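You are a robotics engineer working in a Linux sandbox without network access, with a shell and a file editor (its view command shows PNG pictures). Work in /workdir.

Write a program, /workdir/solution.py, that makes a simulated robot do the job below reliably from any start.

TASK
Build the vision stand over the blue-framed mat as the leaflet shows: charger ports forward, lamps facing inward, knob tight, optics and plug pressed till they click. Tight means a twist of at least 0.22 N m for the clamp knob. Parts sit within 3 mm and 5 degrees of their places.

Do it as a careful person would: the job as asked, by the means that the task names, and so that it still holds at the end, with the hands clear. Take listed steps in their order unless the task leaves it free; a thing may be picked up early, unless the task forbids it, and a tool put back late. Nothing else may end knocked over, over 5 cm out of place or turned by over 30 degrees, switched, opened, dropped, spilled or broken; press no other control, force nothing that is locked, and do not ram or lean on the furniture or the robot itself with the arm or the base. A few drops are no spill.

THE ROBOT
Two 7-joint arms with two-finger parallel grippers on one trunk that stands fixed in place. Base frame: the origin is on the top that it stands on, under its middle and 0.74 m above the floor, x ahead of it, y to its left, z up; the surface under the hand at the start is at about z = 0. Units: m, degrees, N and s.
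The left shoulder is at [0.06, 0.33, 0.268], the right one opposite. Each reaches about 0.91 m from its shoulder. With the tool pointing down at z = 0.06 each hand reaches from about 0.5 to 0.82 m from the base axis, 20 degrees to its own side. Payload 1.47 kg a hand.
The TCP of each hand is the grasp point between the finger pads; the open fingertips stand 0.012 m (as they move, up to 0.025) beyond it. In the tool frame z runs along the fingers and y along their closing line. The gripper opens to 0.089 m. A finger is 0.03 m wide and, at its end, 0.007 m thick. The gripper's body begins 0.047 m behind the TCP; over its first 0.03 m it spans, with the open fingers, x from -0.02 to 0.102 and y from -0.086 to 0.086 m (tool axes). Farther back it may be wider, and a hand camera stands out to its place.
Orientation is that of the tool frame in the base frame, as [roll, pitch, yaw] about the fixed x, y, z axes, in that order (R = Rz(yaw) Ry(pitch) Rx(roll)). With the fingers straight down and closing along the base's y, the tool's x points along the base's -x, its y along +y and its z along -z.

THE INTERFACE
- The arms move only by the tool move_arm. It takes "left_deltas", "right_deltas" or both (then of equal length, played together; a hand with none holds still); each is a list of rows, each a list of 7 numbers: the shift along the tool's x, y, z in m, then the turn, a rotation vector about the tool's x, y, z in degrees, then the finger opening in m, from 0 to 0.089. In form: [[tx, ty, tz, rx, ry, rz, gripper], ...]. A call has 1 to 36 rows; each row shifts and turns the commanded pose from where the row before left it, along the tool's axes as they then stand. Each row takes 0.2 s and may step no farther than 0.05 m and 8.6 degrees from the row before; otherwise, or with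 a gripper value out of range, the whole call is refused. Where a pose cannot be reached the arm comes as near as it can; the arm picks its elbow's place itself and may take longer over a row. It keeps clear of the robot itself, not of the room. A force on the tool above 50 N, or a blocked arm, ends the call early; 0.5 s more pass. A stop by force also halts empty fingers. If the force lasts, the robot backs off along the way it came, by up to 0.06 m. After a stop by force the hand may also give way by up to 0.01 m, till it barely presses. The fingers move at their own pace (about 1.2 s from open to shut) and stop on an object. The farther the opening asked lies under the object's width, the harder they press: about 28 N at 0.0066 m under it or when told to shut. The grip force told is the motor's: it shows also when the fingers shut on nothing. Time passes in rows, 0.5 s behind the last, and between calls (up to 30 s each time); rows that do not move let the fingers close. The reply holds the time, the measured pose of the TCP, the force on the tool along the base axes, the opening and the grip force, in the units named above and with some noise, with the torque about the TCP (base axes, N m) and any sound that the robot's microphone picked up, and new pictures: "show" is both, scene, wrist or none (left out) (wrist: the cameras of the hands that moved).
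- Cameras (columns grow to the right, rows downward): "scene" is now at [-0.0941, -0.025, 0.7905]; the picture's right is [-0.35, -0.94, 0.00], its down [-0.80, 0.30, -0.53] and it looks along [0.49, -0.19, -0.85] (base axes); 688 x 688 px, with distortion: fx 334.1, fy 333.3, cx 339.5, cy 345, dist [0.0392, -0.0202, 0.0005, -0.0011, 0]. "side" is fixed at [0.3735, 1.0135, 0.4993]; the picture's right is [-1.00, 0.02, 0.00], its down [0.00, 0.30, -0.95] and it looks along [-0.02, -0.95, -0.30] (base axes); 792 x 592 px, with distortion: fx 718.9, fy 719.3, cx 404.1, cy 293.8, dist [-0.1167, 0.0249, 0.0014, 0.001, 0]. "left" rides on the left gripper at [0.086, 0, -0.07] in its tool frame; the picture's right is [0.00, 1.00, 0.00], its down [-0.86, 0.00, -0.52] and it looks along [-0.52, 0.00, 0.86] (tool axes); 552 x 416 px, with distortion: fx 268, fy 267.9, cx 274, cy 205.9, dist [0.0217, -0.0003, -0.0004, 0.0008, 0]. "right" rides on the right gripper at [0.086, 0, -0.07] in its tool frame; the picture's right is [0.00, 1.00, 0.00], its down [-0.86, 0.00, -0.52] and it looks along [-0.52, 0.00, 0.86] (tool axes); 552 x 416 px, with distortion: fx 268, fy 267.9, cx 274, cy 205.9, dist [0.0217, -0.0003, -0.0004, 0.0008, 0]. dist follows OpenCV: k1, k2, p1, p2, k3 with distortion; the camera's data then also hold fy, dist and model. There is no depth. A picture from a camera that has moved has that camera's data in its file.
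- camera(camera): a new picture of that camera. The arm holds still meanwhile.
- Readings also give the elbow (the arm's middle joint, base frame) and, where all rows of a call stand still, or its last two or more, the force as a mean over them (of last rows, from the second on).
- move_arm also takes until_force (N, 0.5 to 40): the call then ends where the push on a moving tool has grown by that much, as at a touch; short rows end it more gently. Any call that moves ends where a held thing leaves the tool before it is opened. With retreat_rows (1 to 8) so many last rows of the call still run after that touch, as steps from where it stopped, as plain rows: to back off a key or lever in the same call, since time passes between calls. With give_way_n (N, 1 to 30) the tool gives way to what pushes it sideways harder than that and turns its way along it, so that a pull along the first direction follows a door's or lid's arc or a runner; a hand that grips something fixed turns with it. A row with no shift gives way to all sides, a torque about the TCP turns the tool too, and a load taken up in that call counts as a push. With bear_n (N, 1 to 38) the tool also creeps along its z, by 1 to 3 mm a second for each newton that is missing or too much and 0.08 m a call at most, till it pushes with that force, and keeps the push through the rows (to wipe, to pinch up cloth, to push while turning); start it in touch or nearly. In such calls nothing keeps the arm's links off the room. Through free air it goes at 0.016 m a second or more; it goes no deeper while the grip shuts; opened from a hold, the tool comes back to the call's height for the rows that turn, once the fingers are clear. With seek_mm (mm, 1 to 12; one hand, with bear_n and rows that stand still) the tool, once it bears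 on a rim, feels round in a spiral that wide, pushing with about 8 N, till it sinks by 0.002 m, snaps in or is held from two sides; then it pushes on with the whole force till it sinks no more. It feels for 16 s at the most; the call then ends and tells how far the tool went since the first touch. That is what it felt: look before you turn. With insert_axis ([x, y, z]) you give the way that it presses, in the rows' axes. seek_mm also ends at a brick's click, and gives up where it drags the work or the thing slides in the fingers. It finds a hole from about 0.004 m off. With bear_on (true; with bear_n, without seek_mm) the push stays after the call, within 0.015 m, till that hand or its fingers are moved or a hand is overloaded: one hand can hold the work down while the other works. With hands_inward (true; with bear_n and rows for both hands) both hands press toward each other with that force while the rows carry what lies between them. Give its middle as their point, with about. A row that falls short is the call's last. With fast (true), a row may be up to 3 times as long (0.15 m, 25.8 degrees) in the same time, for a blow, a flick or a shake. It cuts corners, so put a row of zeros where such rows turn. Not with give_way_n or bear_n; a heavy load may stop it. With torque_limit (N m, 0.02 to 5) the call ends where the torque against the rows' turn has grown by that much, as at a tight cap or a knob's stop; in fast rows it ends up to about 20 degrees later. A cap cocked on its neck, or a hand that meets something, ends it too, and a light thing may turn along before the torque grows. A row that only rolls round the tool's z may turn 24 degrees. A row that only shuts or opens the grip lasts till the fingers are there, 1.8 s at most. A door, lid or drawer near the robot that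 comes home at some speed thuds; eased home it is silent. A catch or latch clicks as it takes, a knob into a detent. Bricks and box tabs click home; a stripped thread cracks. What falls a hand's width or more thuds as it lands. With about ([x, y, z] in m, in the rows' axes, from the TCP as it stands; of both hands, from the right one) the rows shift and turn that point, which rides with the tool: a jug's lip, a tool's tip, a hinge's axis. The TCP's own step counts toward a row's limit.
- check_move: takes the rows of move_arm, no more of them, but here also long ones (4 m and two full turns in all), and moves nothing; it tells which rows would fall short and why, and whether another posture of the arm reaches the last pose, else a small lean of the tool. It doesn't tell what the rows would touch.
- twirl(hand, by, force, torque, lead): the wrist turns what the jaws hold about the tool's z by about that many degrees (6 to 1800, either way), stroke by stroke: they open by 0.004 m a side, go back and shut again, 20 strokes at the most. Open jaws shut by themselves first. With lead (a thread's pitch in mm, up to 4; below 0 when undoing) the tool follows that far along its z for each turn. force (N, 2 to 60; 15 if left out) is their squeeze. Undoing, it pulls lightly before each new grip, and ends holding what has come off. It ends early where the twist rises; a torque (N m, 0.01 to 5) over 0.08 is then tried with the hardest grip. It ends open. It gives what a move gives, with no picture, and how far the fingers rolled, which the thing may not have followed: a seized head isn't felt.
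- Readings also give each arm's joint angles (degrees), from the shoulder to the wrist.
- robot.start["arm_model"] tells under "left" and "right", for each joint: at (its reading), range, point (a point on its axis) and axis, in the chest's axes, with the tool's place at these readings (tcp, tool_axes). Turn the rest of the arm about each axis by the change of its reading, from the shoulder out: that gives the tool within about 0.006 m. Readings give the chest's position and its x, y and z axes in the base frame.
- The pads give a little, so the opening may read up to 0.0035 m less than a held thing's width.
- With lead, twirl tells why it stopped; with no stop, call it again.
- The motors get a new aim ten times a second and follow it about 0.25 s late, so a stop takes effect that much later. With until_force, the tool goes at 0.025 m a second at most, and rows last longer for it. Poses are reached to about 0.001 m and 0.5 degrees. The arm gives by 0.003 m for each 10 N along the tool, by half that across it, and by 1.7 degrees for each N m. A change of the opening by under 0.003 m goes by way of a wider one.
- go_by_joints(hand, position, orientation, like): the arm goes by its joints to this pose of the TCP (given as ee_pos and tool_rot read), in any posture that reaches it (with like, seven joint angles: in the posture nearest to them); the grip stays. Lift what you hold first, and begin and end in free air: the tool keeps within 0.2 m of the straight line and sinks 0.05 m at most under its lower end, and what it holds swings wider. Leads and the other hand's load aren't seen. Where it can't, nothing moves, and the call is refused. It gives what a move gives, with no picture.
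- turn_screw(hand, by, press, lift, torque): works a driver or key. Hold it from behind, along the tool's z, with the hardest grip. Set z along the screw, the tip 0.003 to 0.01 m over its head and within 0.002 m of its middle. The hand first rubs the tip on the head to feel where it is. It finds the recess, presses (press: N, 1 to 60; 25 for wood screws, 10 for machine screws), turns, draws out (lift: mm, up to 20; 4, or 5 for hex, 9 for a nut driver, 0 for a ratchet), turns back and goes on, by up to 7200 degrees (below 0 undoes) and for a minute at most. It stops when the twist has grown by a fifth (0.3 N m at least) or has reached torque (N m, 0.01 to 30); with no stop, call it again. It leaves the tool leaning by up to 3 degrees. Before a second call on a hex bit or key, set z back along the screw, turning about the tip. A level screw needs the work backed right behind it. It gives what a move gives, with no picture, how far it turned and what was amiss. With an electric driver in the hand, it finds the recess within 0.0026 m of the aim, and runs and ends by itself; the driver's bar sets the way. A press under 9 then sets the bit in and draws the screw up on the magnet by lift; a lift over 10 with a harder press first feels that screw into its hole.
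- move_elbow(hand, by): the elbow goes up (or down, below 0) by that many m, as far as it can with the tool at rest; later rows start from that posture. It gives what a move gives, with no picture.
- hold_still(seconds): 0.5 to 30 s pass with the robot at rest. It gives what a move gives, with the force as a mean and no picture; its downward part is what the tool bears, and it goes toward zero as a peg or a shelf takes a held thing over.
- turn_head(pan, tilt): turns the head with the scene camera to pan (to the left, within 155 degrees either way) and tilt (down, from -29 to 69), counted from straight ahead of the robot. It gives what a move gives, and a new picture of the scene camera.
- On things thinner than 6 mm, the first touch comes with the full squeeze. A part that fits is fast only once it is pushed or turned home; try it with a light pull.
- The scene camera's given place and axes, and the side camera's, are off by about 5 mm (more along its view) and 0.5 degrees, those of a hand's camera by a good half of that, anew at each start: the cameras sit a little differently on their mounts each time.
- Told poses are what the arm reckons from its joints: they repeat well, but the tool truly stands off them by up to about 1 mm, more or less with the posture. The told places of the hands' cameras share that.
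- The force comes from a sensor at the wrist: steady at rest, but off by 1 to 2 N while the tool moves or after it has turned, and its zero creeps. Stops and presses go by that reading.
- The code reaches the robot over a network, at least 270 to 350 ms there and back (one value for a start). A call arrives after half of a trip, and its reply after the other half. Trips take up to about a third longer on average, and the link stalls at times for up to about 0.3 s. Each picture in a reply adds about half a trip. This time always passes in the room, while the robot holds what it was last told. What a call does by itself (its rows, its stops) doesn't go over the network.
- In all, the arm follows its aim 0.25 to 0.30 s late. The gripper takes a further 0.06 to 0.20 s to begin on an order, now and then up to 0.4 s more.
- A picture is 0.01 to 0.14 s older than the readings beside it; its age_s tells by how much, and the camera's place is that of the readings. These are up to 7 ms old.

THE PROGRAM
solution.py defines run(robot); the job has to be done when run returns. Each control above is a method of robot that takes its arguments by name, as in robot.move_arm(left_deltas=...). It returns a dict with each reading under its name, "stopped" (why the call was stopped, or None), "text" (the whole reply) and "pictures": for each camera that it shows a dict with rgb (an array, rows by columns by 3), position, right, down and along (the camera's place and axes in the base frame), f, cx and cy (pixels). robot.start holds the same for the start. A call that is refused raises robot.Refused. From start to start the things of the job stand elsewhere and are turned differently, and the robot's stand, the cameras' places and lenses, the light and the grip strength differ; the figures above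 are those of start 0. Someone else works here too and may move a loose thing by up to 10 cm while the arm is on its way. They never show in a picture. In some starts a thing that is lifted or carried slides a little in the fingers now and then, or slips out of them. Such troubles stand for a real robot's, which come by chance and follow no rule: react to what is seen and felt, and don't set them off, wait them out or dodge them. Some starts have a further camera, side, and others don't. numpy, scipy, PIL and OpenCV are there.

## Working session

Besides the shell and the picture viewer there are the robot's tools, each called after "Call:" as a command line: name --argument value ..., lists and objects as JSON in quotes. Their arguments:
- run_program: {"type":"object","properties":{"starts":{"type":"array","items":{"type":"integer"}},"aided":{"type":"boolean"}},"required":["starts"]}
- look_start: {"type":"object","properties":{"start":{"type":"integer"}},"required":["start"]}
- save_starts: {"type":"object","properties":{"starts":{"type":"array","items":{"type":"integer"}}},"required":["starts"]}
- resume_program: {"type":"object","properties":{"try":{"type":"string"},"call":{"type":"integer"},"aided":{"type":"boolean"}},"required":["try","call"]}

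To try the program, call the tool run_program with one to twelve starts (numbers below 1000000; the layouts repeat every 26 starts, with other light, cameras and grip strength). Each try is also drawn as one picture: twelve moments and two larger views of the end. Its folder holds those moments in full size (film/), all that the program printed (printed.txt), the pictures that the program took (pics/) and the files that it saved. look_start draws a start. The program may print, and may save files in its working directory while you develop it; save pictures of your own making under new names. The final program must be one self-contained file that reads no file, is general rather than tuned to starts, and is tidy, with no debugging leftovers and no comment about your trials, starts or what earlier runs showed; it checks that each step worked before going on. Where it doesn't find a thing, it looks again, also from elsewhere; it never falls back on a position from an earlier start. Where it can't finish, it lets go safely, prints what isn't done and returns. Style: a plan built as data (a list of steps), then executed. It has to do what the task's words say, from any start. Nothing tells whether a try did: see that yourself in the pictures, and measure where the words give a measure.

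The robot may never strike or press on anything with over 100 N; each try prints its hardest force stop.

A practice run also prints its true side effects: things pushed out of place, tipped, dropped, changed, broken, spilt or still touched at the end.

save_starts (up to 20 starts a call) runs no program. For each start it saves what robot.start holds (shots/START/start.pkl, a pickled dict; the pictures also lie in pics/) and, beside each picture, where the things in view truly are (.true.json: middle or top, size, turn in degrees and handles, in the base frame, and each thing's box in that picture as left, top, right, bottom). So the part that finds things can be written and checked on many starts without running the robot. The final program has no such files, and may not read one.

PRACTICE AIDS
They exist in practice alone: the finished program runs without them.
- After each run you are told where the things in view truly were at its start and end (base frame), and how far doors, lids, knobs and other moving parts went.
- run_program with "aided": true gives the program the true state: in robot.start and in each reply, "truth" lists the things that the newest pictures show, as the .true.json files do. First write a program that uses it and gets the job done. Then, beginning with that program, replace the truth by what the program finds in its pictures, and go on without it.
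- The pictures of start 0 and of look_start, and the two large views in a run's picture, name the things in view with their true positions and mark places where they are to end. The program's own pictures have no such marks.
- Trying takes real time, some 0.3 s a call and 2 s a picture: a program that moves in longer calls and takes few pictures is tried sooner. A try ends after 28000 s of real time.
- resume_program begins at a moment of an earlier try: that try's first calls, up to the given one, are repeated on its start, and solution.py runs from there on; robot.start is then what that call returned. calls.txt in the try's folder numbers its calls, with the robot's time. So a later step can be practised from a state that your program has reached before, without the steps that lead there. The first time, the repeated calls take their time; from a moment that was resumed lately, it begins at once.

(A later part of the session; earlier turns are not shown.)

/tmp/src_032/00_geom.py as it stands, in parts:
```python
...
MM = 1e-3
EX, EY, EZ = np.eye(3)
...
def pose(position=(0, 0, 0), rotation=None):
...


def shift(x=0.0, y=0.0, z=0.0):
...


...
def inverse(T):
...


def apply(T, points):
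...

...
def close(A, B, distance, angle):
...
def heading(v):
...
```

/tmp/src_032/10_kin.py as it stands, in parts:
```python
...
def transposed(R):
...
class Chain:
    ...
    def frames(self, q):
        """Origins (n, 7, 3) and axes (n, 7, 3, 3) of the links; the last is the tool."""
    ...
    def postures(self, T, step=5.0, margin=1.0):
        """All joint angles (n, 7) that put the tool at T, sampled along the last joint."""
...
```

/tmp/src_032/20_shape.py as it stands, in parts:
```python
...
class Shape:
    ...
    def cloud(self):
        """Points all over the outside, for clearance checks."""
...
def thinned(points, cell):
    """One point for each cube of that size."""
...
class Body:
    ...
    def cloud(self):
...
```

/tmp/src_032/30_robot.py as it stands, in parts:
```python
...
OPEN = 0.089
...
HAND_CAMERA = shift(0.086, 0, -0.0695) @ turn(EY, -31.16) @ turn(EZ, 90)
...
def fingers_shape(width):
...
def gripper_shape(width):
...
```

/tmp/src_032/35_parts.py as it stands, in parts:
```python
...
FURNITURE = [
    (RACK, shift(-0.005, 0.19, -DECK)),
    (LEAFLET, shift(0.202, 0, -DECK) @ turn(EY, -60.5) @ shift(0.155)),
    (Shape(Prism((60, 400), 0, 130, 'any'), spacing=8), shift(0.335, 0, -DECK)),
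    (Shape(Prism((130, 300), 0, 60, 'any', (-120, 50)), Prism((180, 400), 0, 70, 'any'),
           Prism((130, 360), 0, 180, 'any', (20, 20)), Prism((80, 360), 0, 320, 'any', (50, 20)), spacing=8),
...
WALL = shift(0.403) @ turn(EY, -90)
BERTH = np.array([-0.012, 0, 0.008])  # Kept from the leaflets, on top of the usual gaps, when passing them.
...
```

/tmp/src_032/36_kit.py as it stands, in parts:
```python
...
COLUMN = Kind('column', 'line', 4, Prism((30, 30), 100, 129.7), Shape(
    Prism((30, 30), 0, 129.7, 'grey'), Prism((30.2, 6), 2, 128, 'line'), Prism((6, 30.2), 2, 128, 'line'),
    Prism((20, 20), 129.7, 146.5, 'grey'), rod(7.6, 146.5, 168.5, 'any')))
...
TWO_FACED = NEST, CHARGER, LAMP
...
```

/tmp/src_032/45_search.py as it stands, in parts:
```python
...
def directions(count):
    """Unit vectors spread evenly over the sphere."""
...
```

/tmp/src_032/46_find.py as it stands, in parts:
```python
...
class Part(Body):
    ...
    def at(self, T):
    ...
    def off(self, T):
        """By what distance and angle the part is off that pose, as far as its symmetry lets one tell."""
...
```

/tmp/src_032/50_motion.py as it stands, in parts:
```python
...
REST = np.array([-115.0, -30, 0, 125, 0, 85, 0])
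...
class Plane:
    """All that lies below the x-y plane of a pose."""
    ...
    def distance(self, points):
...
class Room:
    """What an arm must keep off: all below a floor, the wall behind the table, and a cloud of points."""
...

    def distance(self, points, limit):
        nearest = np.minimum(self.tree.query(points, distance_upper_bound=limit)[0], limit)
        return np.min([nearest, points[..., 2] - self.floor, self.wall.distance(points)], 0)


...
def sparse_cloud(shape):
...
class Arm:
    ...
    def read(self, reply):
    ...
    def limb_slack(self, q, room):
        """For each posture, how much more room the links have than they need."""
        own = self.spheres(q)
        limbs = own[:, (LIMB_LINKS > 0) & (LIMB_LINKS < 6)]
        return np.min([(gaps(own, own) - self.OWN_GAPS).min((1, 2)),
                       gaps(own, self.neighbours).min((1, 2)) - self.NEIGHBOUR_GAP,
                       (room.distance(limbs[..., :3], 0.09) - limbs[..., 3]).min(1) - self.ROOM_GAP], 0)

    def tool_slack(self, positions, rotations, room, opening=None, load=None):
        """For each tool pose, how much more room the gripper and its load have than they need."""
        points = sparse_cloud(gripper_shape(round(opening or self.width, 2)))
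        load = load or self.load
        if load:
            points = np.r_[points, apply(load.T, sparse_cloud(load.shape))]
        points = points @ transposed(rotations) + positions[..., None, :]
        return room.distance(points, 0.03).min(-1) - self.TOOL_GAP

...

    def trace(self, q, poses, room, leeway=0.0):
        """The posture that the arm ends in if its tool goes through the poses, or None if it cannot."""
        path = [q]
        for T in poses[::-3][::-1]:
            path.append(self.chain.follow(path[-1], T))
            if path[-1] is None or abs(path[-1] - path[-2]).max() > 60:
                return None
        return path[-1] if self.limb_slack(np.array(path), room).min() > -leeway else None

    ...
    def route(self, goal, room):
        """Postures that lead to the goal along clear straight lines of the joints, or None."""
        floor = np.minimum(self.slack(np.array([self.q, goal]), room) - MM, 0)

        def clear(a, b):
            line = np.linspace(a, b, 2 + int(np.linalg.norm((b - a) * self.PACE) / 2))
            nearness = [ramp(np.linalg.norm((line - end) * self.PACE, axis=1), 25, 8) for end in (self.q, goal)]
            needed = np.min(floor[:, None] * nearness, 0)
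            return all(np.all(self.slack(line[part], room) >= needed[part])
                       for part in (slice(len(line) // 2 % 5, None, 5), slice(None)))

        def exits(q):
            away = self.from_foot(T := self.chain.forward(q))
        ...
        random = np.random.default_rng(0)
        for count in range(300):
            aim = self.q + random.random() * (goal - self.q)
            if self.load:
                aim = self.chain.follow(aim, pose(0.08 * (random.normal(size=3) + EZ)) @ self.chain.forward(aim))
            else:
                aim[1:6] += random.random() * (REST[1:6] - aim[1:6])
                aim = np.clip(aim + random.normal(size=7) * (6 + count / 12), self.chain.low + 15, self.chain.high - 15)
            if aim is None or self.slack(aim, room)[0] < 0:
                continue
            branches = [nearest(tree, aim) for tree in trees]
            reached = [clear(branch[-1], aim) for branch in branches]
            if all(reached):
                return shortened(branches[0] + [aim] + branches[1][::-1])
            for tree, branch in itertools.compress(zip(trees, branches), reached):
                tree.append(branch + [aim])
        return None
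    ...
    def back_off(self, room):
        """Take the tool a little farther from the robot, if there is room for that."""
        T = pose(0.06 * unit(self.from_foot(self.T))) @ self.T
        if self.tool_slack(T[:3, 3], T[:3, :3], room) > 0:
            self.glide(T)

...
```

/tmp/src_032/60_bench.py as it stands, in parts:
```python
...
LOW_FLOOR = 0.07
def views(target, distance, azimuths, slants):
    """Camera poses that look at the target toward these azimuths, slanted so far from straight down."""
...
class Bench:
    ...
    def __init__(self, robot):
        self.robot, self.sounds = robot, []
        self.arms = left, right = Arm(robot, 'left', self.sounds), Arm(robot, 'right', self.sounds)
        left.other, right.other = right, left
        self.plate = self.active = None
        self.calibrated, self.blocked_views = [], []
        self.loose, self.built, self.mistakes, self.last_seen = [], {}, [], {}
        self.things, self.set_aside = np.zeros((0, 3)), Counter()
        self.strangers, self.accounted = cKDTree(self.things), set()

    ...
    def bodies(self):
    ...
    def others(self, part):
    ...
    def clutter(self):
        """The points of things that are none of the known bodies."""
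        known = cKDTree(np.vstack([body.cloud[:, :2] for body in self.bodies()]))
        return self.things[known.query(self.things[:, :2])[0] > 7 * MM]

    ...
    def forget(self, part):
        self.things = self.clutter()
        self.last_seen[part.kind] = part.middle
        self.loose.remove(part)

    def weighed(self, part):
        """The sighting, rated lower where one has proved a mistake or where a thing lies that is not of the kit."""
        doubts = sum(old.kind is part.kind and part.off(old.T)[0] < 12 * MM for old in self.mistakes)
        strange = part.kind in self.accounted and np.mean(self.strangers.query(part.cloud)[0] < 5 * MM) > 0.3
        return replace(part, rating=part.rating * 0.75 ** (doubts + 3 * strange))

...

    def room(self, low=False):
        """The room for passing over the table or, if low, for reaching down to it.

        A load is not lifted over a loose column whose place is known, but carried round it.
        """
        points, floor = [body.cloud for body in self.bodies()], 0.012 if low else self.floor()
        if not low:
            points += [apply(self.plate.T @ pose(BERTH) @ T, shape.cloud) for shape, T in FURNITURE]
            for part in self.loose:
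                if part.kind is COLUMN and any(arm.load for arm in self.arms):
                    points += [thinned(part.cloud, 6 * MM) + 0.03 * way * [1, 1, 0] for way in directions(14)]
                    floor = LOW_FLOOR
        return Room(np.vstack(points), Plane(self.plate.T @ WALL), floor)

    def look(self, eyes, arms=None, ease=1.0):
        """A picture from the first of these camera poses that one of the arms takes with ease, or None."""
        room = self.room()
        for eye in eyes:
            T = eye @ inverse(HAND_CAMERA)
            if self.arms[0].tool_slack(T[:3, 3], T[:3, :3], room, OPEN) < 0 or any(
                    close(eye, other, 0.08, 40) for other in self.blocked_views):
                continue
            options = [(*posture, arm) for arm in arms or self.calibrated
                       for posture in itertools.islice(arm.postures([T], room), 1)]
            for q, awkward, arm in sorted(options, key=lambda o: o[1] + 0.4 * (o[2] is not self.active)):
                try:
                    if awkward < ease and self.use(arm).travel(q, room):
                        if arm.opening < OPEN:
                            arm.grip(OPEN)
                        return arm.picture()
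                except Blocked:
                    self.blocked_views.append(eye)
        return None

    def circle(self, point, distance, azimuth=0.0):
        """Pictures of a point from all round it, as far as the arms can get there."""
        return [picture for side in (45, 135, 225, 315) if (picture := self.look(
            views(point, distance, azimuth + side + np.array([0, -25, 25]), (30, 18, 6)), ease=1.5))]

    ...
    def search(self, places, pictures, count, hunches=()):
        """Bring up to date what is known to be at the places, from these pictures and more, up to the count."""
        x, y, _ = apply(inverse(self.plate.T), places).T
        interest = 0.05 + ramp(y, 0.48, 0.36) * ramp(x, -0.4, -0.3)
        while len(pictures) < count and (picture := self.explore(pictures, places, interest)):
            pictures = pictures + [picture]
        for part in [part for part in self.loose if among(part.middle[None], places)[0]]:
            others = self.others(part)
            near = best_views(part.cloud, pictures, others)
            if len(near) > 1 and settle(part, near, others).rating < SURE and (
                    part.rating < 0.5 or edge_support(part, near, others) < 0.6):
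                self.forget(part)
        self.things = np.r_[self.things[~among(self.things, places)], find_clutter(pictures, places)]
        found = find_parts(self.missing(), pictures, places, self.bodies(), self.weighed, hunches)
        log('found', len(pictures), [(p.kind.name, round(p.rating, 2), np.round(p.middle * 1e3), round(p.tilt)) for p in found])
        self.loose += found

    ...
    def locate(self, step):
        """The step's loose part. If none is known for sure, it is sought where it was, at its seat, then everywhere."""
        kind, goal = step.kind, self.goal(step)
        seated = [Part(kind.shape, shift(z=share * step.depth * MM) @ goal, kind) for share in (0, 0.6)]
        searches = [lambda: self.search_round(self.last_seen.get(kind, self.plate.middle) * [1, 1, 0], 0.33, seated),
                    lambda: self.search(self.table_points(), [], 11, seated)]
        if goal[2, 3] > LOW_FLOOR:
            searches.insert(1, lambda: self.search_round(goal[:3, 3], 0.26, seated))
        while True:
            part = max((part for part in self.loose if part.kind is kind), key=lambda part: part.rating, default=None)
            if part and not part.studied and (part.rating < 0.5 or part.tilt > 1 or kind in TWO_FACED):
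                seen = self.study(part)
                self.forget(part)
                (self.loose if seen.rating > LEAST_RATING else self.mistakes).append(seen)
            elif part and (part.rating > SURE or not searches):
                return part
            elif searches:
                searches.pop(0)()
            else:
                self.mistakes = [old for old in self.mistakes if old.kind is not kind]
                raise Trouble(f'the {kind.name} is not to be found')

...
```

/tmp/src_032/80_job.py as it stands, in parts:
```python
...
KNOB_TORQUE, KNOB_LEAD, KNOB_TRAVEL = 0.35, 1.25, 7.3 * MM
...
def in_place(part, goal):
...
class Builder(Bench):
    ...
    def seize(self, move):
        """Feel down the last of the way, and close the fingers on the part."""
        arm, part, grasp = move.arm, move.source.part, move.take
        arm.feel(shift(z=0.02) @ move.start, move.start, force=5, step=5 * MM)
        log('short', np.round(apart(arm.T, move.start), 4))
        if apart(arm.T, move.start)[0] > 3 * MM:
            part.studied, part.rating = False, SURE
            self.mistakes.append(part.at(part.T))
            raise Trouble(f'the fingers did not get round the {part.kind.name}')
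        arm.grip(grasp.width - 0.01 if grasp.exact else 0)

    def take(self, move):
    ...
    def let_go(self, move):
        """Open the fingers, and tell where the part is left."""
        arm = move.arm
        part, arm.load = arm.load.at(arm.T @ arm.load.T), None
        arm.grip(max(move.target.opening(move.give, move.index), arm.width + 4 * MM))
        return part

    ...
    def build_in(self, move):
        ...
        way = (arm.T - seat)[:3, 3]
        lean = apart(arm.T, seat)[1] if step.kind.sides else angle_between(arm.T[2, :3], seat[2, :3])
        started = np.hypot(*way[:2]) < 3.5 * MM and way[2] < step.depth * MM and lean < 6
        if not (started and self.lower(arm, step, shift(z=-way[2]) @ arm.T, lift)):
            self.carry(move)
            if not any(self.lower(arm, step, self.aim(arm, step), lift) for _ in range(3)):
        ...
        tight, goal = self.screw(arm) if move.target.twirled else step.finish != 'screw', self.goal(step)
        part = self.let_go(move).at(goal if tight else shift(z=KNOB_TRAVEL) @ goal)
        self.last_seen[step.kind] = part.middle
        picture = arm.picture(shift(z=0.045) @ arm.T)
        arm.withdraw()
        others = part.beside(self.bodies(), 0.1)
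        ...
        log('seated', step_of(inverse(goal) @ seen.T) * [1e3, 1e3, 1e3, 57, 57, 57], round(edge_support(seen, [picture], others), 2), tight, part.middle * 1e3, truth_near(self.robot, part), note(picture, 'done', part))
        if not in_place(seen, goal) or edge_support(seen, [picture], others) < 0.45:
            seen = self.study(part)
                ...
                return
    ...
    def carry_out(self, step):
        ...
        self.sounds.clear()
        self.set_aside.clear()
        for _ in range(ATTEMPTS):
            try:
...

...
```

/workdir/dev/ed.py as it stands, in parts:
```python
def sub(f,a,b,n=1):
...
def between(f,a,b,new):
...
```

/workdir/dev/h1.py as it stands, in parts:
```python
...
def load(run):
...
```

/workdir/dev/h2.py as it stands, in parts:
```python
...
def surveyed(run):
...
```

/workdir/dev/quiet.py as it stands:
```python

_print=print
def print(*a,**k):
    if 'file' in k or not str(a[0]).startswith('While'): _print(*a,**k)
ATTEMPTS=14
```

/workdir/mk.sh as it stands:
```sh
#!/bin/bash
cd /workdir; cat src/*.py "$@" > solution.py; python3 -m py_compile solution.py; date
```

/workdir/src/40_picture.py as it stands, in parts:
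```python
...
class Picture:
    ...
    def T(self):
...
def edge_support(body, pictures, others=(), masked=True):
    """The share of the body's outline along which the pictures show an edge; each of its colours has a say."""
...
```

```bash
cd /workdir && export OMP_NUM_THREADS=1 OPENBLAS_NUM_THREADS=1 && cat > /tmp/e.py <<'E'
exec(open('dev/ed.py').read())
f='src/60_bench.py'
sub(f,"self.things, self.set_aside = np.zeros((0, 3)), Counter()","self.things, self.felt, self.set_aside = np.zeros((0, 3)), [], Counter()")
sub(f,'''        """The points of things that are none of the known bodies."""''','''        """The points of things, seen or felt, that are none of the known bodies."""''')
sub(f,"return self.things[known.query(self.things[:, :2])[0] > 7 * MM]","return np.vstack([self.things[known.query(self.things[:, :2])[0] > 7 * MM], *self.felt])")
sub(f,"""        self.things = self.clutter()
        self.last_seen[part.kind] = part.middle
""","""        self.things = self.things[cKDTree(part.cloud[:, :2]).query(self.things[:, :2])[0] > 7 * MM]
        if part.rating > CLEAR or part.kind not in self.last_seen:
            self.last_seen[part.kind] = part.middle
""")
sub(f,"""        doubts = sum(old.kind is part.kind and part.off(old.T)[0] < 12 * MM for old in self.mistakes)
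""","""        offsets = [part.off(old.T) for old in self.mistakes if old.kind is part.kind and part.rating < CLEAR]
        doubts = sum(1 if angle < 45 else 0.5 for distance, angle in offsets if distance < 12 * MM)
""")
between(f,"    def room(self, low=False):","    def look(",'''    def room(self, low=False, skim=False):
        """The room for passing over the table or, if low, for reaching down to it.

        A hand that has a load, or that is to skim the table, goes round a loose column instead of over it.
        """
        points, floor = [body.cloud for body in self.bodies()], 0.012 if low else self.floor()
        if not low:
            points += [apply(self.plate.T @ pose(BERTH) @ T, shape.cloud) for shape, T in FURNITURE]
            for part in self.loose:
                if part.kind is COLUMN and part.rating > CLEAR and (skim or any(arm.load for arm in self.arms)):
                    points += [thinned(part.cloud, 6 * MM) + 0.03 * way * [1, 1, 0] for way in directions(14)]
                    floor = LOW_FLOOR
        return Room(np.vstack(points), Plane(self.plate.T @ WALL), floor)

''')
sub(f,"def look(self, eyes, arms=None, ease=1.0):","def look(self, eyes, arms=None, ease=1.0, room=None):")
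sub(f,"""        room = self.room()
        for eye in eyes:""","""        room = room or self.room()
        for eye in eyes:""")
sub(f,"def circle(self, point, distance, azimuth=0.0):","def circle(self, point, distance, azimuth=0.0, room=None):")
sub(f,"(30, 18, 6)), ease=1.5))]","(30, 18, 6)), ease=1.5, room=room))]")
sub(f,"""        others = self.others(part)
        pictures = self.circle(part.middle, self.floor() + 0.16, heading(part.T[:, 0]))
""","""        others, room = self.others(part), self.room(skim=part.rating < CLEAR)
        pictures = self.circle(part.middle, room.floor + 0.16, heading(part.T[:, 0]), room)
""")
sub(f,"part.rating < 0.5 or edge_support","part.rating < CLEAR or edge_support")
sub(f,"(part.rating < 0.5 or part.tilt > 1 or kind in TWO_FACED)","(part.rating < CLEAR or part.tilt > 1 or kind in TWO_FACED)")
f='src/80_job.py'
sub(f,"""            self.mistakes.append(part.at(part.T))
""","""            self.mistakes.append(part.at(part.T))
            fingers = apply(arm.T, fingers_shape(round(arm.width, 3)).cloud)
            self.felt.append(fingers[fingers[:, 2] < fingers[:, 2].min() + 3 * MM] - 2 * MM * EZ)
""")
sub(f,"""        self.set_aside.clear()
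""","""        self.felt.clear()
        self.set_aside.clear()
""")
sub(f,"""        part, arm.load = arm.load.at(arm.T @ arm.load.T), None
""","""        part, arm.load = arm.load.at(arm.T @ arm.load.T), None
        self.last_seen[part.kind] = part.middle
""")
sub(f,"""        self.last_seen[step.kind] = part.middle
        picture = arm""","""        went_home = np.linalg.norm((arm.T - seat)[:2, 3]) < 4 * MM and not lift
        picture = arm""")
sub(f,"if not in_place(seen, goal) or edge_support(seen, [picture], others) < 0.45:","if not (went_home and in_place(seen, goal) and edge_support(seen, [picture], others) > 0.45):")
E
python3 /tmp/e.py; grep -n "rating" src/80_job.py
```

```text
71:        log('recheck', part.kind.name, np.round(seen.off(part.T), 4), round(seen.rating, 2), seen.middle * 1e3, truth_near(self.robot, seen))
72:        if seen.rating < 0.15 and edge_support(seen, [picture], others) < 0.65:
88:            part.studied, part.rating = False, SURE
163:        self.loose.append(replace(self.let_go(move), T=goal, rating=SURE, studied=False))
254:        if tight and seen.rating > LEAST_RATING and in_place(seen, goal):
261:        if seen.rating > LEAST_RATING:
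```

```bash
cd /workdir && export OMP_NUM_THREADS=1 OPENBLAS_NUM_THREADS=1 && cat > /tmp/e.py <<'E'
exec(open('dev/ed.py').read())
f='src/80_job.py'
sub(f,"""        part = self.let_go(move).at(goal if tight else shift(z=KNOB_TRAVEL) @ goal)
        went_home = np.linalg.norm((arm.T - seat)[:2, 3]) < 4 * MM and not lift
""","""        part = self.let_go(move)
        went_home = not lift and part.off(goal)[0] < 4 * MM
        part.T = goal if tight else shift(z=KNOB_TRAVEL) @ goal
""")
E
python3 /tmp/e.py; cat > /tmp/a.py <<'E'
exec(open('dev/h2.py').read())
for run in ('032_start25','032_start57','031_start19'):
  B=surveyed(run)
  room=B.room(skim=True); high=B.room(); print(room.floor,high.floor)
  for part in [p for p in B.loose if 'peg' in p.kind.name]:
    out=[]
    for side in (45,135,225,315):
        for eye in views(part.middle,room.floor+.16,side+np.array([0,-25,25]),(30,18,6)):
            T=eye@inverse(HAND_CAMERA)
            if B.arms[0].tool_slack(T[:3,3],T[:3,:3],room,OPEN)<0: continue
            o=[(aw,q,a) for a in B.arms for q,aw in itertools.islice(a.postures([T],room),1) if aw<1.5]
            if o:
                aw,q,a=min(o,key=lambda o:o[0]); t=time.time(); a.q=REST.copy(); r1=a.route(q,room); a.q=q; r2=a.route(REST,high); a.q=REST.copy()
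                out.append((a.name[0],r1 and len(r1),r2 and len(r2),round(time.time()-t,1))); break
        else: out.append(None)
    print(part.kind.name,out)
E
python3 /tmp/a.py; ./mk.sh dev/spy.py dev/quiet.py
```

```text
0.07 0.17450000000000002
red peg [('l', 1, 2, 0.2), ('r', 2, 2, 0.3), ('r', 2, 2, 0.3), ('r', 2, 2, 0.3)]
yellow peg [('r', 1, 2, 0.4), ('r', 1, 2, 0.6), None, ('l', 2, 2, 1.0)]
green peg [('l', 1, 4, 2.1), ('l', 1, 3, 1.8), ('l', 1, 2, 0.3), ('l', 1, 3, 0.4)]
0.07 0.17450000000000002
black peg [('r', 1, 2, 0.2), ('l', 1, 2, 0.2), ('r', 1, 3, 1.8), ('r', 1, 2, 0.2)]
yellow peg [('l', 1, 3, 0.3), ('l', 1, 3, 0.4), ('l', 1, 2, 0.3), ('l', 1, 2, 0.2)]
red peg [('r', 1, 2, 0.3), ('r', 1, 2, 0.3), ('r', 2, 2, 0.3), ('r', 1, 2, 0.3)]
green peg [('l', 1, 2, 0.3), ('l', 1, 2, 0.3), ('l', 1, 2, 0.2), ('r', 1, 2, 0.3)]
0.07 0.17450000000000002
red peg [('r', 3, 3, 0.5), ('r', 2, 2, 0.7), ('r', 2, 3, 0.7), ('r', 2, 3, 0.5)]
green peg [('r', 1, 1, 0.1), ('l', 2, 2, 0.8), ('l', 2, 2, 0.8), ('l', 2, 4, 1.3)]
yellow peg [('l', 2, 3, 0.7), ('l', 2, 2, 0.4), ('l', 2, 3, 0.9), ('l', 2, 3, 1.0)]
black peg [('l', 2, 3, 0.4), ('l', 2, 2, 0.7), ('l', 2, 3, 0.5), ('l', 2, 3, 0.7)]
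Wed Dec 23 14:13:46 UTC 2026
```

```bash
cd /workdir && export OMP_NUM_THREADS=1 OPENBLAS_NUM_THREADS=1 && grep -n "slack(" src/*.py | cut -c1-170; cat > /tmp/e.py <<'E'
exec(open('dev/ed.py').read())
f='src/50_motion.py'
sub(f,"""    def distance(self, points, limit):
        nearest = np.minimum(self.tree.query(points, distance_upper_bound=limit)[0], limit)
        return np.min([nearest, points[..., 2] - self.floor, self.wall.distance(points)], 0)
""",'''    def distances(self, points, limit):
        """How far the points are from the cloud and the wall, up to the limit, and how high over the floor."""
        nearest = np.minimum(self.tree.query(points, distance_upper_bound=limit)[0], limit)
        return np.array([np.minimum(nearest, self.wall.distance(points)), points[..., 2] - self.floor])
''')
sub(f,"(room.distance(limbs[..., :3], 0.09) - limbs[..., 3]).min(1) - self.ROOM_GAP], 0)","(room.distances(limbs[..., :3], 0.09) - limbs[..., 3]).min((0, 2)) - self.ROOM_GAP], 0)")
between(f,"    def tool_slack(","    def trace(",'''    def tool_slack(self, positions, rotations, room, opening=None):
        """How much more room than they need the gripper and its load have, from things and from the floor."""
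        points = sparse_cloud(gripper_shape(round(opening or self.width, 2)))
        if self.load:
            points = np.r_[points, apply(self.load.T, sparse_cloud(self.load.shape))]
        points = points @ transposed(rotations) + positions[..., None, :]
        return room.distances(points, 0.03).min(-1) - self.TOOL_GAP

    def has_room(self, T, room, opening=None):
        return self.tool_slack(T[:3, 3], T[:3, :3], room, opening).min() >= 0

    def slack(self, q, room):
        """The slack of the links and both slacks of the tool (3, n) in these postures."""
        origins, axes = self.chain.frames(q)
        return np.vstack([self.limb_slack(q, room), self.tool_slack(origins[:, 6], axes[:, 6], room)])

''')
sub(f,"""        floor = np.minimum(self.slack(np.array([self.q, goal]), room) - MM, 0)
""","""        lack = np.minimum(self.slack(np.array([self.q, goal]), room) - MM, 0)
""")
sub(f,'''along clear straight lines of the joints, or None."""''','''along clear straight lines of the joints, or None.

        Near either end, the route may lack as much room as that end does.
        """''')
sub(f,"needed = np.min(floor[:, None] * nearness, 0)","needed = np.min(lack[..., None] * nearness, 1)")
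sub(f,">= needed[part])",">= needed[:, part])")
sub(f,"self.slack(aim, room)[0] < 0","self.slack(aim, room).min() < 0")
sub(f,"if self.tool_slack(T[:3, 3], T[:3, :3], room) > 0:","if self.has_room(T, room):")
sub('src/60_bench.py',"""            if self.arms[0].tool_slack(T[:3, 3], T[:3, :3], room, OPEN) < 0 or any(
                    close(eye, other, 0.08, 40) for other in self.blocked_views):
""","""            if not self.arms[0].has_room(T, room, OPEN) or any(close(eye, old, 0.08, 40) for old in self.blocked_views):
""")
E
python3 /tmp/e.py; sed -i 's/B.arms\[0\].tool_slack(T\[:3,3\],T\[:3,:3\],room,OPEN)<0/not B.arms[0].has_room(T,room,OPEN)/' /tmp/a.py; python3 /tmp/a.py; cat dev/t_route.py | head -30
```

```text
src/50_motion.py:129:    def limb_slack(self, q, room):
src/50_motion.py:137:    def tool_slack(self, positions, rotations, room, opening=None, load=None):
src/50_motion.py:146:    def slack(self, q, room):
src/50_motion.py:148:        return np.minimum(self.limb_slack(q, room), self.tool_slack(origins[:, 6], axes[:, 6], room))
src/50_motion.py:157:        return path[-1] if self.limb_slack(np.array(path), room).min() > -leeway else None
src/50_motion.py:170:        slack = np.where(behind_mast, 0, self.limb_slack(options, room))
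src/50_motion.py:179:                yield q, awkward[index] + 2 * ramp(self.limb_slack(q, room)[0], 0.016, 0)
src/50_motion.py:185:        floor = np.minimum(self.slack(np.array([self.q, goal]), room) - MM, 0)
src/50_motion.py:191:            return all(np.all(self.slack(line[part], room) >= needed[part])
src/50_motion.py:224:            if aim is None or self.slack(aim, room)[0] < 0:
src/50_motion.py:258:        if self.tool_slack(T[:3, 3], T[:3, :3], room) > 0:
src/60_bench.py:90:            if self.arms[0].tool_slack(T[:3, 3], T[:3, :3], room, OPEN) < 0 or any(
0.07 0.17450000000000002
red peg [('l', 1, 2, 0.1), ('r', 2, 2, 0.3), ('r', 2, 2, 0.3), ('r', 2, 2, 0.3)]
yellow peg [('r', 1, 2, 0.4), ('r', 1, 2, 0.5), None, ('l', 2, 2, 1.0)]
green peg [('l', 1, 4, 2.4), ('l', 1, 3, 2.0), ('l', 1, 2, 0.4), ('l', 1, 3, 0.4)]
0.07 0.17450000000000002
black peg [('r', 1, 2, 0.3), ('l', 1, 2, 0.2), ('r', 1, 3, 1.8), ('r', 1, 2, 0.2)]
yellow peg [('l', 1, 3, 0.3), ('l', 1, 3, 0.4), ('l', 1, 2, 0.2), ('l', 1, 2, 0.2)]
red peg [('r', 1, 2, 0.3), ('r', 1, 2, 0.3), ('r', 2, 2, 0.3), ('r', 1, 2, 0.3)]
green peg [('l', 1, 2, 0.2), ('l', 1, 2, 0.2), ('l', 1, 2, 0.2), ('r', 1, 2, 0.3)]
0.07 0.17450000000000002
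red peg [('r', 3, 3, 0.4), ('r', 2, 3, 0.7), ('r', 2, 3, 0.6), ('r', 2, 3, 0.5)]
green peg [('r', 1, 1, 0.1), ('l', 2, 2, 1.2), ('l', 2, 2, 1.0), ('l', 2, 4, 1.3)]
yellow peg [('l', 2, 2, 0.7), ('l', 2, 2, 0.5), ('l', 2, 3, 0.8), ('l', 2, 3, 1.0)]
black peg [('l', 2, 2, 0.8), ('l', 2, 2, 0.8), ('l', 2, 3, 0.6), ('l', 2, 3, 0.7)]
exec(open('dev/h2.py').read())
Z=[]
def swing(a,q):
    line=np.linspace(a.q,q,12)
    if a.load: Z.extend(a.load.at(a.chain.forward(x)@a.load.T).cloud[:,2].min() for x in line)
    a.q=q; a.told=a.chain.forward(q)
def glide(a,*poses,**k):
    for T in poses:
        q=a.chain.follow(a.q,T)
        if q is None: raise OutOfReach('x')
        a.q=q; a.told=T
Arm.swing,Arm.glide,Arm.feel=swing,glide,glide
for s in sys.argv[2:]:
    B=surveyed(s) if '_' in s else world(int(s),0); out=[]; t0=time.time()
    for a in B.arms: a.told=a.chain.forward(a.q)
    B.locate=lambda st:max((p for p in B.loose if p.kind is st.kind),key=lambda p:p.rating)
    for st in PLAN[:int(sys.argv[1])]:
        failed=[]; B.set_aside.clear()
        for _ in range(8):
            m=B.choose(st,failed); a=m.arm; p=m.source.part; Z.clear()
            try:
                B.approach(m,m.source,m.take); a.glide(*a.way_in); a.width=m.take.width; B.forget(p)
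                a.load=replace(p,T=inverse(m.give.tool(OFFSETS[m.index]))); B.carry(m); a.glide(*[T for T in a.way_in if T[2,3]<a.T[2,3]]); a.load=None; a.withdraw()
            except Trouble as e:
                out.append('\n   !! %s %s load=%s\n'%(desc(m),e,bool(a.load))); failed.append((a,m.start,5)); a.load=None
                if p not in B.loose: B.loose.append(p)
                continue
            out.append('%s%s:%d/%d'%(p.kind.name.split()[-1][:4],'' if isinstance(m.target,Seat) else '*',len(Z)//12,max(Z)*100))
            if isinstance(m.target,Seat): break
            B.loose.append(m.target.part); B.set_aside[p.kind]+=1
```

```bash
cd /workdir && export OMP_NUM_THREADS=1 OPENBLAS_NUM_THREADS=1 && python3 dev/t_route.py 17 031_start21 032_start53 2>&1 | cut -c1-600; ./mk.sh dev/spy.py dev/quiet.py
```

```text
031_start21 peg:1/10 peg:1/10 peg:1/12 peg:1/10 nest:1/9 
   !! charger 6 l0 G-30>Se0 the left arm has no clear way load=True
 char:1/11 lamp:1/10 lamp:1/10 colu:1/11 arm:2/22 coll:3/28 knob:1/25 pin:1/21 ligh:1/21 lens:1/22 came:1/25 plug:2/28 68s
032_start53 peg*:3/25 peg:4/14 peg:1/12 peg:1/13 peg:1/10 nest:1/10 char*:1/13 char:4/20 lamp:1/10 lamp:1/13 colu:1/12 arm*:2/22 arm:3/29 coll:1/24 knob:1/25 pin:2/21 ligh:2/25 lens:2/26 came:1/25 plug:1/28 110s
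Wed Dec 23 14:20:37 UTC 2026
```

Call:
run_program --starts '[25,31,58,59,61,69]' --aided true

```text
start 25: the program ran to its end; ended at 2344 s after 854 calls; force stops 0; side effects: none; picture: runs/033_start25/film.png
truly, at the start (base frame, m): corner peg middle [0.364, 0.168, 0.015], turned 88.0 degrees; corner peg middle [0.105, -0.077, 0.015], turned 115.0 degrees; corner peg middle [0.189, -0.228, 0.015], turned -48.0 degrees; corner peg middle [0.319, 0.024, 0.008], turned -172.0 degrees; side lamp middle [0.105, 0.157, 0.032], turned 146.0 degrees; side lamp middle [0.145, 0.072, 0.032], turned -168.0 degrees; part nest middle [0.179, -0.117, 0.008], turned 154.0 degrees; demo charger middle [0.278, -0.377, 0.015], turned 178.0 degrees; column middle [0.34, -0.398, 0.085], turned -1.0 degrees; camera arm middle [0.411, -0.309, 0.01], turned -88.0 degrees; clamp collar middle [0.473, 0.108, 0.005], turned -41.0 degrees; clamp knob middle [0.197, 0.013, 0.011], turned 130.0 degrees; ring light middle [0.268, -0.28, 0.014], turned 110.0 degrees; lens middle [0.506, -0.421, 0.021], turned 161.0 degrees; camera middle [0.092, -0.135, 0.019], turned 67.0 degrees; radio plug middle [0.459, 0.178, 0.018], turned 177.0 degrees
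truly, at the end (base frame, m): corner peg middle [0.273, -0.043, 0.019], turned -105.0 degrees; corner peg middle [0.273, -0.167, 0.019], turned -85.0 degrees; corner peg middle [0.397, -0.043, 0.019], turned -58.0 degrees; corner peg middle [0.397, -0.167, 0.019], turned 107.0 degrees; side lamp middle [0.335, -0.012, 0.036], turned -90.0 degrees; side lamp middle [0.335, -0.198, 0.036], turned 90.0 degrees; part nest middle [0.335, -0.105, 0.024], turned 90.0 degrees; demo charger middle [0.335, -0.106, 0.039], turned -90.0 degrees; column middle [0.447, -0.105, 0.101], turned -90.0 degrees; camera arm middle [0.384, -0.105, 0.155], turned -90.0 degrees; clamp collar middle [0.447, -0.104, 0.17], turned 10.0 degrees; clamp knob middle [0.447, -0.105, 0.186], turned 153.0 degrees; ring light middle [0.334, -0.105, 0.155], turned 146.0 degrees; lens middle [0.334, -0.105, 0.167], turned 27.0 degrees; camera middle [0.334, -0.105, 0.201], turned 172.0 degrees; radio plug middle [0.333, -0.105, 0.229], turned 140.0 degrees
The vision stand is built.
2140 1601 cpu 321 MB 545 14:56:53

start 31: the program ran to its end; ended at 2076 s after 765 calls; force stops 0; side effects: none; picture: runs/033_start31/film.png
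truly, at the start (base frame, m): corner peg middle [0.226, 0.208, 0.008], turned -59.0 degrees; corner peg middle [0.258, 0.074, 0.008], turned -1.0 degrees; corner peg middle [0.166, -0.083, 0.015], turned 18.0 degrees; corner peg middle [0.171, 0.073, 0.015], turned 99.0 degrees; side lamp middle [0.303, 0.218, 0.015], turned -2.0 degrees; side lamp middle [0.225, -0.155, 0.032], turned 96.0 degrees; part nest middle [0.187, -0.284, 0.008], turned 87.0 degrees; demo charger middle [0.134, -0.192, 0.015], turned -111.0 degrees; column middle [0.363, -0.297, 0.085], turned 63.0 degrees; camera arm middle [0.434, -0.22, 0.01], turned -85.0 degrees; clamp collar middle [0.543, 0.274, 0.005], turned 177.0 degrees; clamp knob middle [0.462, 0.206, 0.011], turned -27.0 degrees; ring light middle [0.591, -0.344, 0.014], turned 151.0 degrees; lens middle [0.3, -0.215, 0.021], turned 165.0 degrees; camera middle [0.122, -0.017, 0.019], turned 118.0 degrees; radio plug middle [0.277, 0.214, 0.008], turned -7.0 degrees
truly, at the end (base frame, m): corner peg middle [0.273, 0.007, 0.019], turned -132.0 degrees; corner peg middle [0.273, -0.117, 0.019], turned -58.0 degrees; corner peg middle [0.397, 0.007, 0.019], turned 11.0 degrees; corner peg middle [0.397, -0.117, 0.019], turned 62.0 degrees; side lamp middle [0.303, 0.218, 0.015], turned -2.0 degrees; side lamp middle [0.335, 0.038, 0.036], turned -90.0 degrees; part nest middle [0.335, -0.055, 0.024], turned -90.0 degrees; demo charger middle [0.334, -0.054, 0.039], turned -90.0 degrees; column middle [0.363, -0.297, 0.085], turned 63.0 degrees; camera arm middle [0.434, -0.22, 0.01], turned -85.0 degrees; clamp collar middle [0.543, 0.274, 0.005], turned 177.0 degrees; clamp knob middle [0.462, 0.206, 0.011], turned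 -27.0 degrees; ring light middle [0.591, -0.344, 0.014], turned 151.0 degrees; lens middle [0.3, -0.215, 0.021], turned 165.0 degrees; camera middle [0.122, -0.017, 0.019], turned 118.0 degrees; radio plug middle [0.277, 0.214, 0.008], turned -7.0 degrees
Stopping: the side lamp could not be fitted.
Not done: side lamp, column, camera arm, clamp collar, clamp knob, purple pin, ring light, lens, camera, radio plug.
1851 1207 cpu 401 MB 1017 14:52:03

start 58: the program ran to its end; ended at 2044 s after 721 calls; force stops 1, the hardest at 50 N; side effects: none; picture: runs/033_start58/film.png
truly, at the start (base frame, m): corner peg middle [0.509, -0.046, 0.015], turned 84.0 degrees; corner peg middle [0.401, -0.028, 0.008], turned 179.0 degrees; corner peg middle [0.196, -0.27, 0.015], turned -127.0 degrees; corner peg middle [0.078, 0.076, 0.015], turned 40.0 degrees; side lamp middle [0.45, -0.035, 0.032], turned -108.0 degrees; side lamp middle [0.141, -0.26, 0.032], turned 18.0 degrees; part nest middle [0.156, -0.136, 0.008], turned -60.0 degrees; demo charger middle [0.127, -0.425, 0.015], turned 40.0 degrees; column middle [0.512, -0.431, 0.085], turned -101.0 degrees; camera arm middle [0.421, -0.318, 0.01], turned -85.0 degrees; clamp collar middle [0.486, 0.019, 0.005], turned -66.0 degrees; clamp knob middle [0.191, -0.047, 0.011], turned -39.0 degrees; ring light middle [0.278, -0.428, 0.014], turned -65.0 degrees; lens middle [0.256, -0.319, 0.021], turned -2.0 degrees; camera middle [0.407, -0.423, 0.019], turned 119.0 degrees; radio plug middle [0.109, 0.0, 0.018], turned 173.0 degrees
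truly, at the end (base frame, m): corner peg middle [0.273, -0.093, 0.019], turned -54.0 degrees; corner peg middle [0.273, -0.217, 0.019], turned -4.0 degrees; corner peg middle [0.397, -0.093, 0.019], turned 51.0 degrees; corner peg middle [0.397, -0.217, 0.019], turned -165.0 degrees; side lamp middle [0.335, -0.062, 0.036], turned -90.0 degrees; side lamp middle [0.335, -0.248, 0.036], turned 90.0 degrees; part nest middle [0.335, -0.155, 0.024], turned -90.0 degrees; demo charger middle [0.335, -0.155, 0.039], turned -90.0 degrees; column middle [0.447, -0.155, 0.101], turned 0.0 degrees; camera arm middle [0.384, -0.156, 0.155], turned -90.0 degrees; clamp collar middle [0.447, -0.156, 0.17], turned -34.0 degrees; clamp knob middle [0.447, -0.155, 0.186], turned -28.0 degrees; ring light middle [0.334, -0.156, 0.155], turned -36.0 degrees; lens middle [0.334, -0.156, 0.167], turned -161.0 degrees; camera middle [0.334, -0.156, 0.201], turned 101.0 degrees; radio plug middle [0.333, -0.156, 0.228], turned 5.0 degrees
The vision stand is built.
2726 1486 cpu 931 MB 537 15:06:39

start 59: the program ran to its end; ended at 2096 s after 557 calls; force stops 0; side effects: none; picture: runs/033_start59/film.png
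truly, at the start (base frame, m): corner peg middle [0.06, -0.067, 0.015], turned -3.0 degrees; corner peg middle [0.443, 0.043, 0.015], turned 111.0 degrees; corner peg middle [0.415, 0.224, 0.015], turned 163.0 degrees; corner peg middle [0.369, 0.064, 0.015], turned -122.0 degrees; side lamp middle [0.463, -0.044, 0.014], turned 42.0 degrees; side lamp middle [0.355, 0.194, 0.032], turned -150.0 degrees; part nest middle [0.042, -0.211, 0.008], turned -117.0 degrees; demo charger middle [0.142, 0.002, 0.015], turned -14.0 degrees; column middle [0.49, -0.296, 0.085], turned -75.0 degrees; camera arm middle [0.377, -0.223, 0.01], turned -86.0 degrees; clamp collar middle [0.439, 0.158, 0.005], turned -23.0 degrees; clamp knob middle [0.084, 0.138, 0.011], turned -176.0 degrees; ring light middle [0.195, -0.389, 0.014], turned 166.0 degrees; lens middle [0.344, -0.305, 0.021], turned 179.0 degrees; camera middle [0.196, -0.245, 0.019], turned -84.0 degrees; radio plug middle [0.295, 0.161, 0.023], turned 130.0 degrees
truly, at the end (base frame, m): corner peg middle [0.223, 0.007, 0.019], turned -129.0 degrees; corner peg middle [0.223, -0.117, 0.019], turned 107.0 degrees; corner peg middle [0.347, 0.007, 0.019], turned -10.0 degrees; corner peg middle [0.347, -0.117, 0.019], turned -99.0 degrees; side lamp middle [0.285, -0.148, 0.036], turned 90.0 degrees; side lamp middle [0.285, 0.038, 0.036], turned -89.0 degrees; part nest middle [0.285, -0.055, 0.024], turned 90.0 degrees; demo charger middle [0.286, -0.054, 0.039], turned -90.0 degrees; column middle [0.397, -0.055, 0.101], turned -180.0 degrees; camera arm middle [0.334, -0.055, 0.155], turned -90.0 degrees; clamp collar middle [0.398, -0.055, 0.17], turned 42.0 degrees; clamp knob middle [0.397, -0.055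, 0.186], turned 70.0 degrees; ring light middle [0.284, -0.055, 0.155], turned 116.0 degrees; lens middle [0.388, -0.3, 0.021], turned 179.0 degrees; camera middle [0.196, -0.245, 0.019], turned -84.0 degrees; radio plug middle [0.295, 0.161, 0.023], turned 130.0 degrees
Stopping: the lens could not be fitted.
Not done: lens, camera, radio plug.
3256 1260 cpu 1755 MB 469 15:15:42

start 61: the program ran to its end; ended at 2200 s after 760 calls; force stops 1, the hardest at 50 N; side effects: none; picture: runs/033_start61/film.png
truly, at the start (base frame, m): corner peg middle [0.421, 0.202, 0.015], turned 175.0 degrees; corner peg middle [0.301, 0.216, 0.015], turned -102.0 degrees; corner peg middle [0.062, 0.045, 0.015], turned 50.0 degrees; corner peg middle [0.452, 0.075, 0.015], turned -82.0 degrees; side lamp middle [0.216, 0.211, 0.021], turned -179.0 degrees; side lamp middle [0.133, 0.022, 0.032], turned -140.0 degrees; part nest middle [0.06, -0.224, 0.008], turned 77.0 degrees; demo charger middle [0.068, -0.078, 0.015], turned -7.0 degrees; column middle [0.494, -0.33, 0.085], turned 18.0 degrees; camera arm middle [0.374, -0.221, 0.01], turned -87.0 degrees; clamp collar middle [0.508, 0.239, 0.005], turned -71.0 degrees; clamp knob middle [0.44, 0.133, 0.011], turned 67.0 degrees; ring light middle [0.328, -0.316, 0.014], turned 28.0 degrees; lens middle [0.417, -0.346, 0.021], turned 16.0 degrees; camera middle [0.212, -0.203, 0.019], turned -54.0 degrees; radio plug middle [0.226, 0.08, 0.018], turned -134.0 degrees
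truly, at the end (base frame, m): corner peg middle [0.223, 0.007, 0.019], turned -114.0 degrees; corner peg middle [0.223, -0.117, 0.019], turned 125.0 degrees; corner peg middle [0.347, 0.007, 0.019], turned 108.0 degrees; corner peg middle [0.347, -0.117, 0.019], turned 68.0 degrees; side lamp middle [0.285, -0.148, 0.036], turned 90.0 degrees; side lamp middle [0.285, 0.038, 0.036], turned -90.0 degrees; part nest middle [0.285, -0.055, 0.024], turned 90.0 degrees; demo charger middle [0.285, -0.055, 0.039], turned -89.0 degrees; column middle [0.397, -0.055, 0.101], turned 0.0 degrees; camera arm middle [0.334, -0.055, 0.155], turned -90.0 degrees; clamp collar middle [0.398, -0.055, 0.17], turned 82.0 degrees; clamp knob middle [0.397, -0.055, 0.186], turned 170.0 degrees; ring light middle [0.284, -0.055, 0.155], turned 21.0 degrees; lens middle [0.284, -0.055, 0.167], turned -8.0 degrees; camera middle [0.284, -0.055, 0.201], turned -56.0 degrees; radio plug middle [0.283, -0.055, 0.229], turned -28.0 degrees
The vision stand is built.
1975 1470 cpu 289 MB 543 14:54:09

start 69: the program ran to its end; ended at 1888 s after 691 calls; force stops 0; side effects: none; picture: runs/033_start69/film.png
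truly, at the start (base frame, m): corner peg middle [0.092, -0.061, 0.015], turned 81.0 degrees; corner peg middle [0.478, 0.018, 0.015], turned 163.0 degrees; corner peg middle [0.246, 0.014, 0.015], turned -94.0 degrees; corner peg middle [0.32, 0.023, 0.008], turned -170.0 degrees; side lamp middle [0.509, -0.068, 0.027], turned -91.0 degrees; side lamp middle [0.206, -0.026, 0.032], turned 6.0 degrees; part nest middle [0.167, -0.175, 0.008], turned 12.0 degrees; demo charger middle [0.195, -0.38, 0.015], turned -115.0 degrees; column middle [0.433, -0.394, 0.085], turned 3.0 degrees; camera arm middle [0.439, -0.266, 0.01], turned -89.0 degrees; clamp collar middle [0.534, 0.229, 0.005], turned -52.0 degrees; clamp knob middle [0.477, 0.16, 0.011], turned 30.0 degrees; ring light middle [0.188, -0.264, 0.014], turned -102.0 degrees; lens middle [0.359, -0.407, 0.021], turned 8.0 degrees; camera middle [0.285, -0.262, 0.019], turned -16.0 degrees; radio plug middle [0.155, 0.036, 0.018], turned 129.0 degrees
truly, at the end (base frame, m): corner peg middle [0.273, -0.043, 0.019], turned 102.0 degrees; corner peg middle [0.273, -0.167, 0.019], turned -69.0 degrees; corner peg middle [0.397, -0.043, 0.019], turned -4.0 degrees; corner peg middle [0.397, -0.167, 0.019], turned -146.0 degrees; side lamp middle [0.335, -0.012, 0.036], turned -90.0 degrees; side lamp middle [0.335, -0.198, 0.036], turned 90.0 degrees; part nest middle [0.335, -0.105, 0.024], turned -90.0 degrees; demo charger middle [0.336, -0.105, 0.039], turned -90.0 degrees; column middle [0.447, -0.105, 0.101], turned -90.0 degrees; camera arm middle [0.384, -0.106, 0.155], turned -90.0 degrees; clamp collar middle [0.447, -0.106, 0.17], turned -35.0 degrees; clamp knob middle [0.447, -0.106, 0.186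], turned -8.0 degrees; ring light middle [0.334, -0.106, 0.155], turned -107.0 degrees; lens middle [0.334, -0.106, 0.167], turned -78.0 degrees; camera middle [0.334, -0.106, 0.201], turned -126.0 degrees; radio plug middle [0.333, -0.106, 0.229], turned 151.0 degrees
The vision stand is built.
1545 1142 cpu 218 MB 547 14:47:12
```

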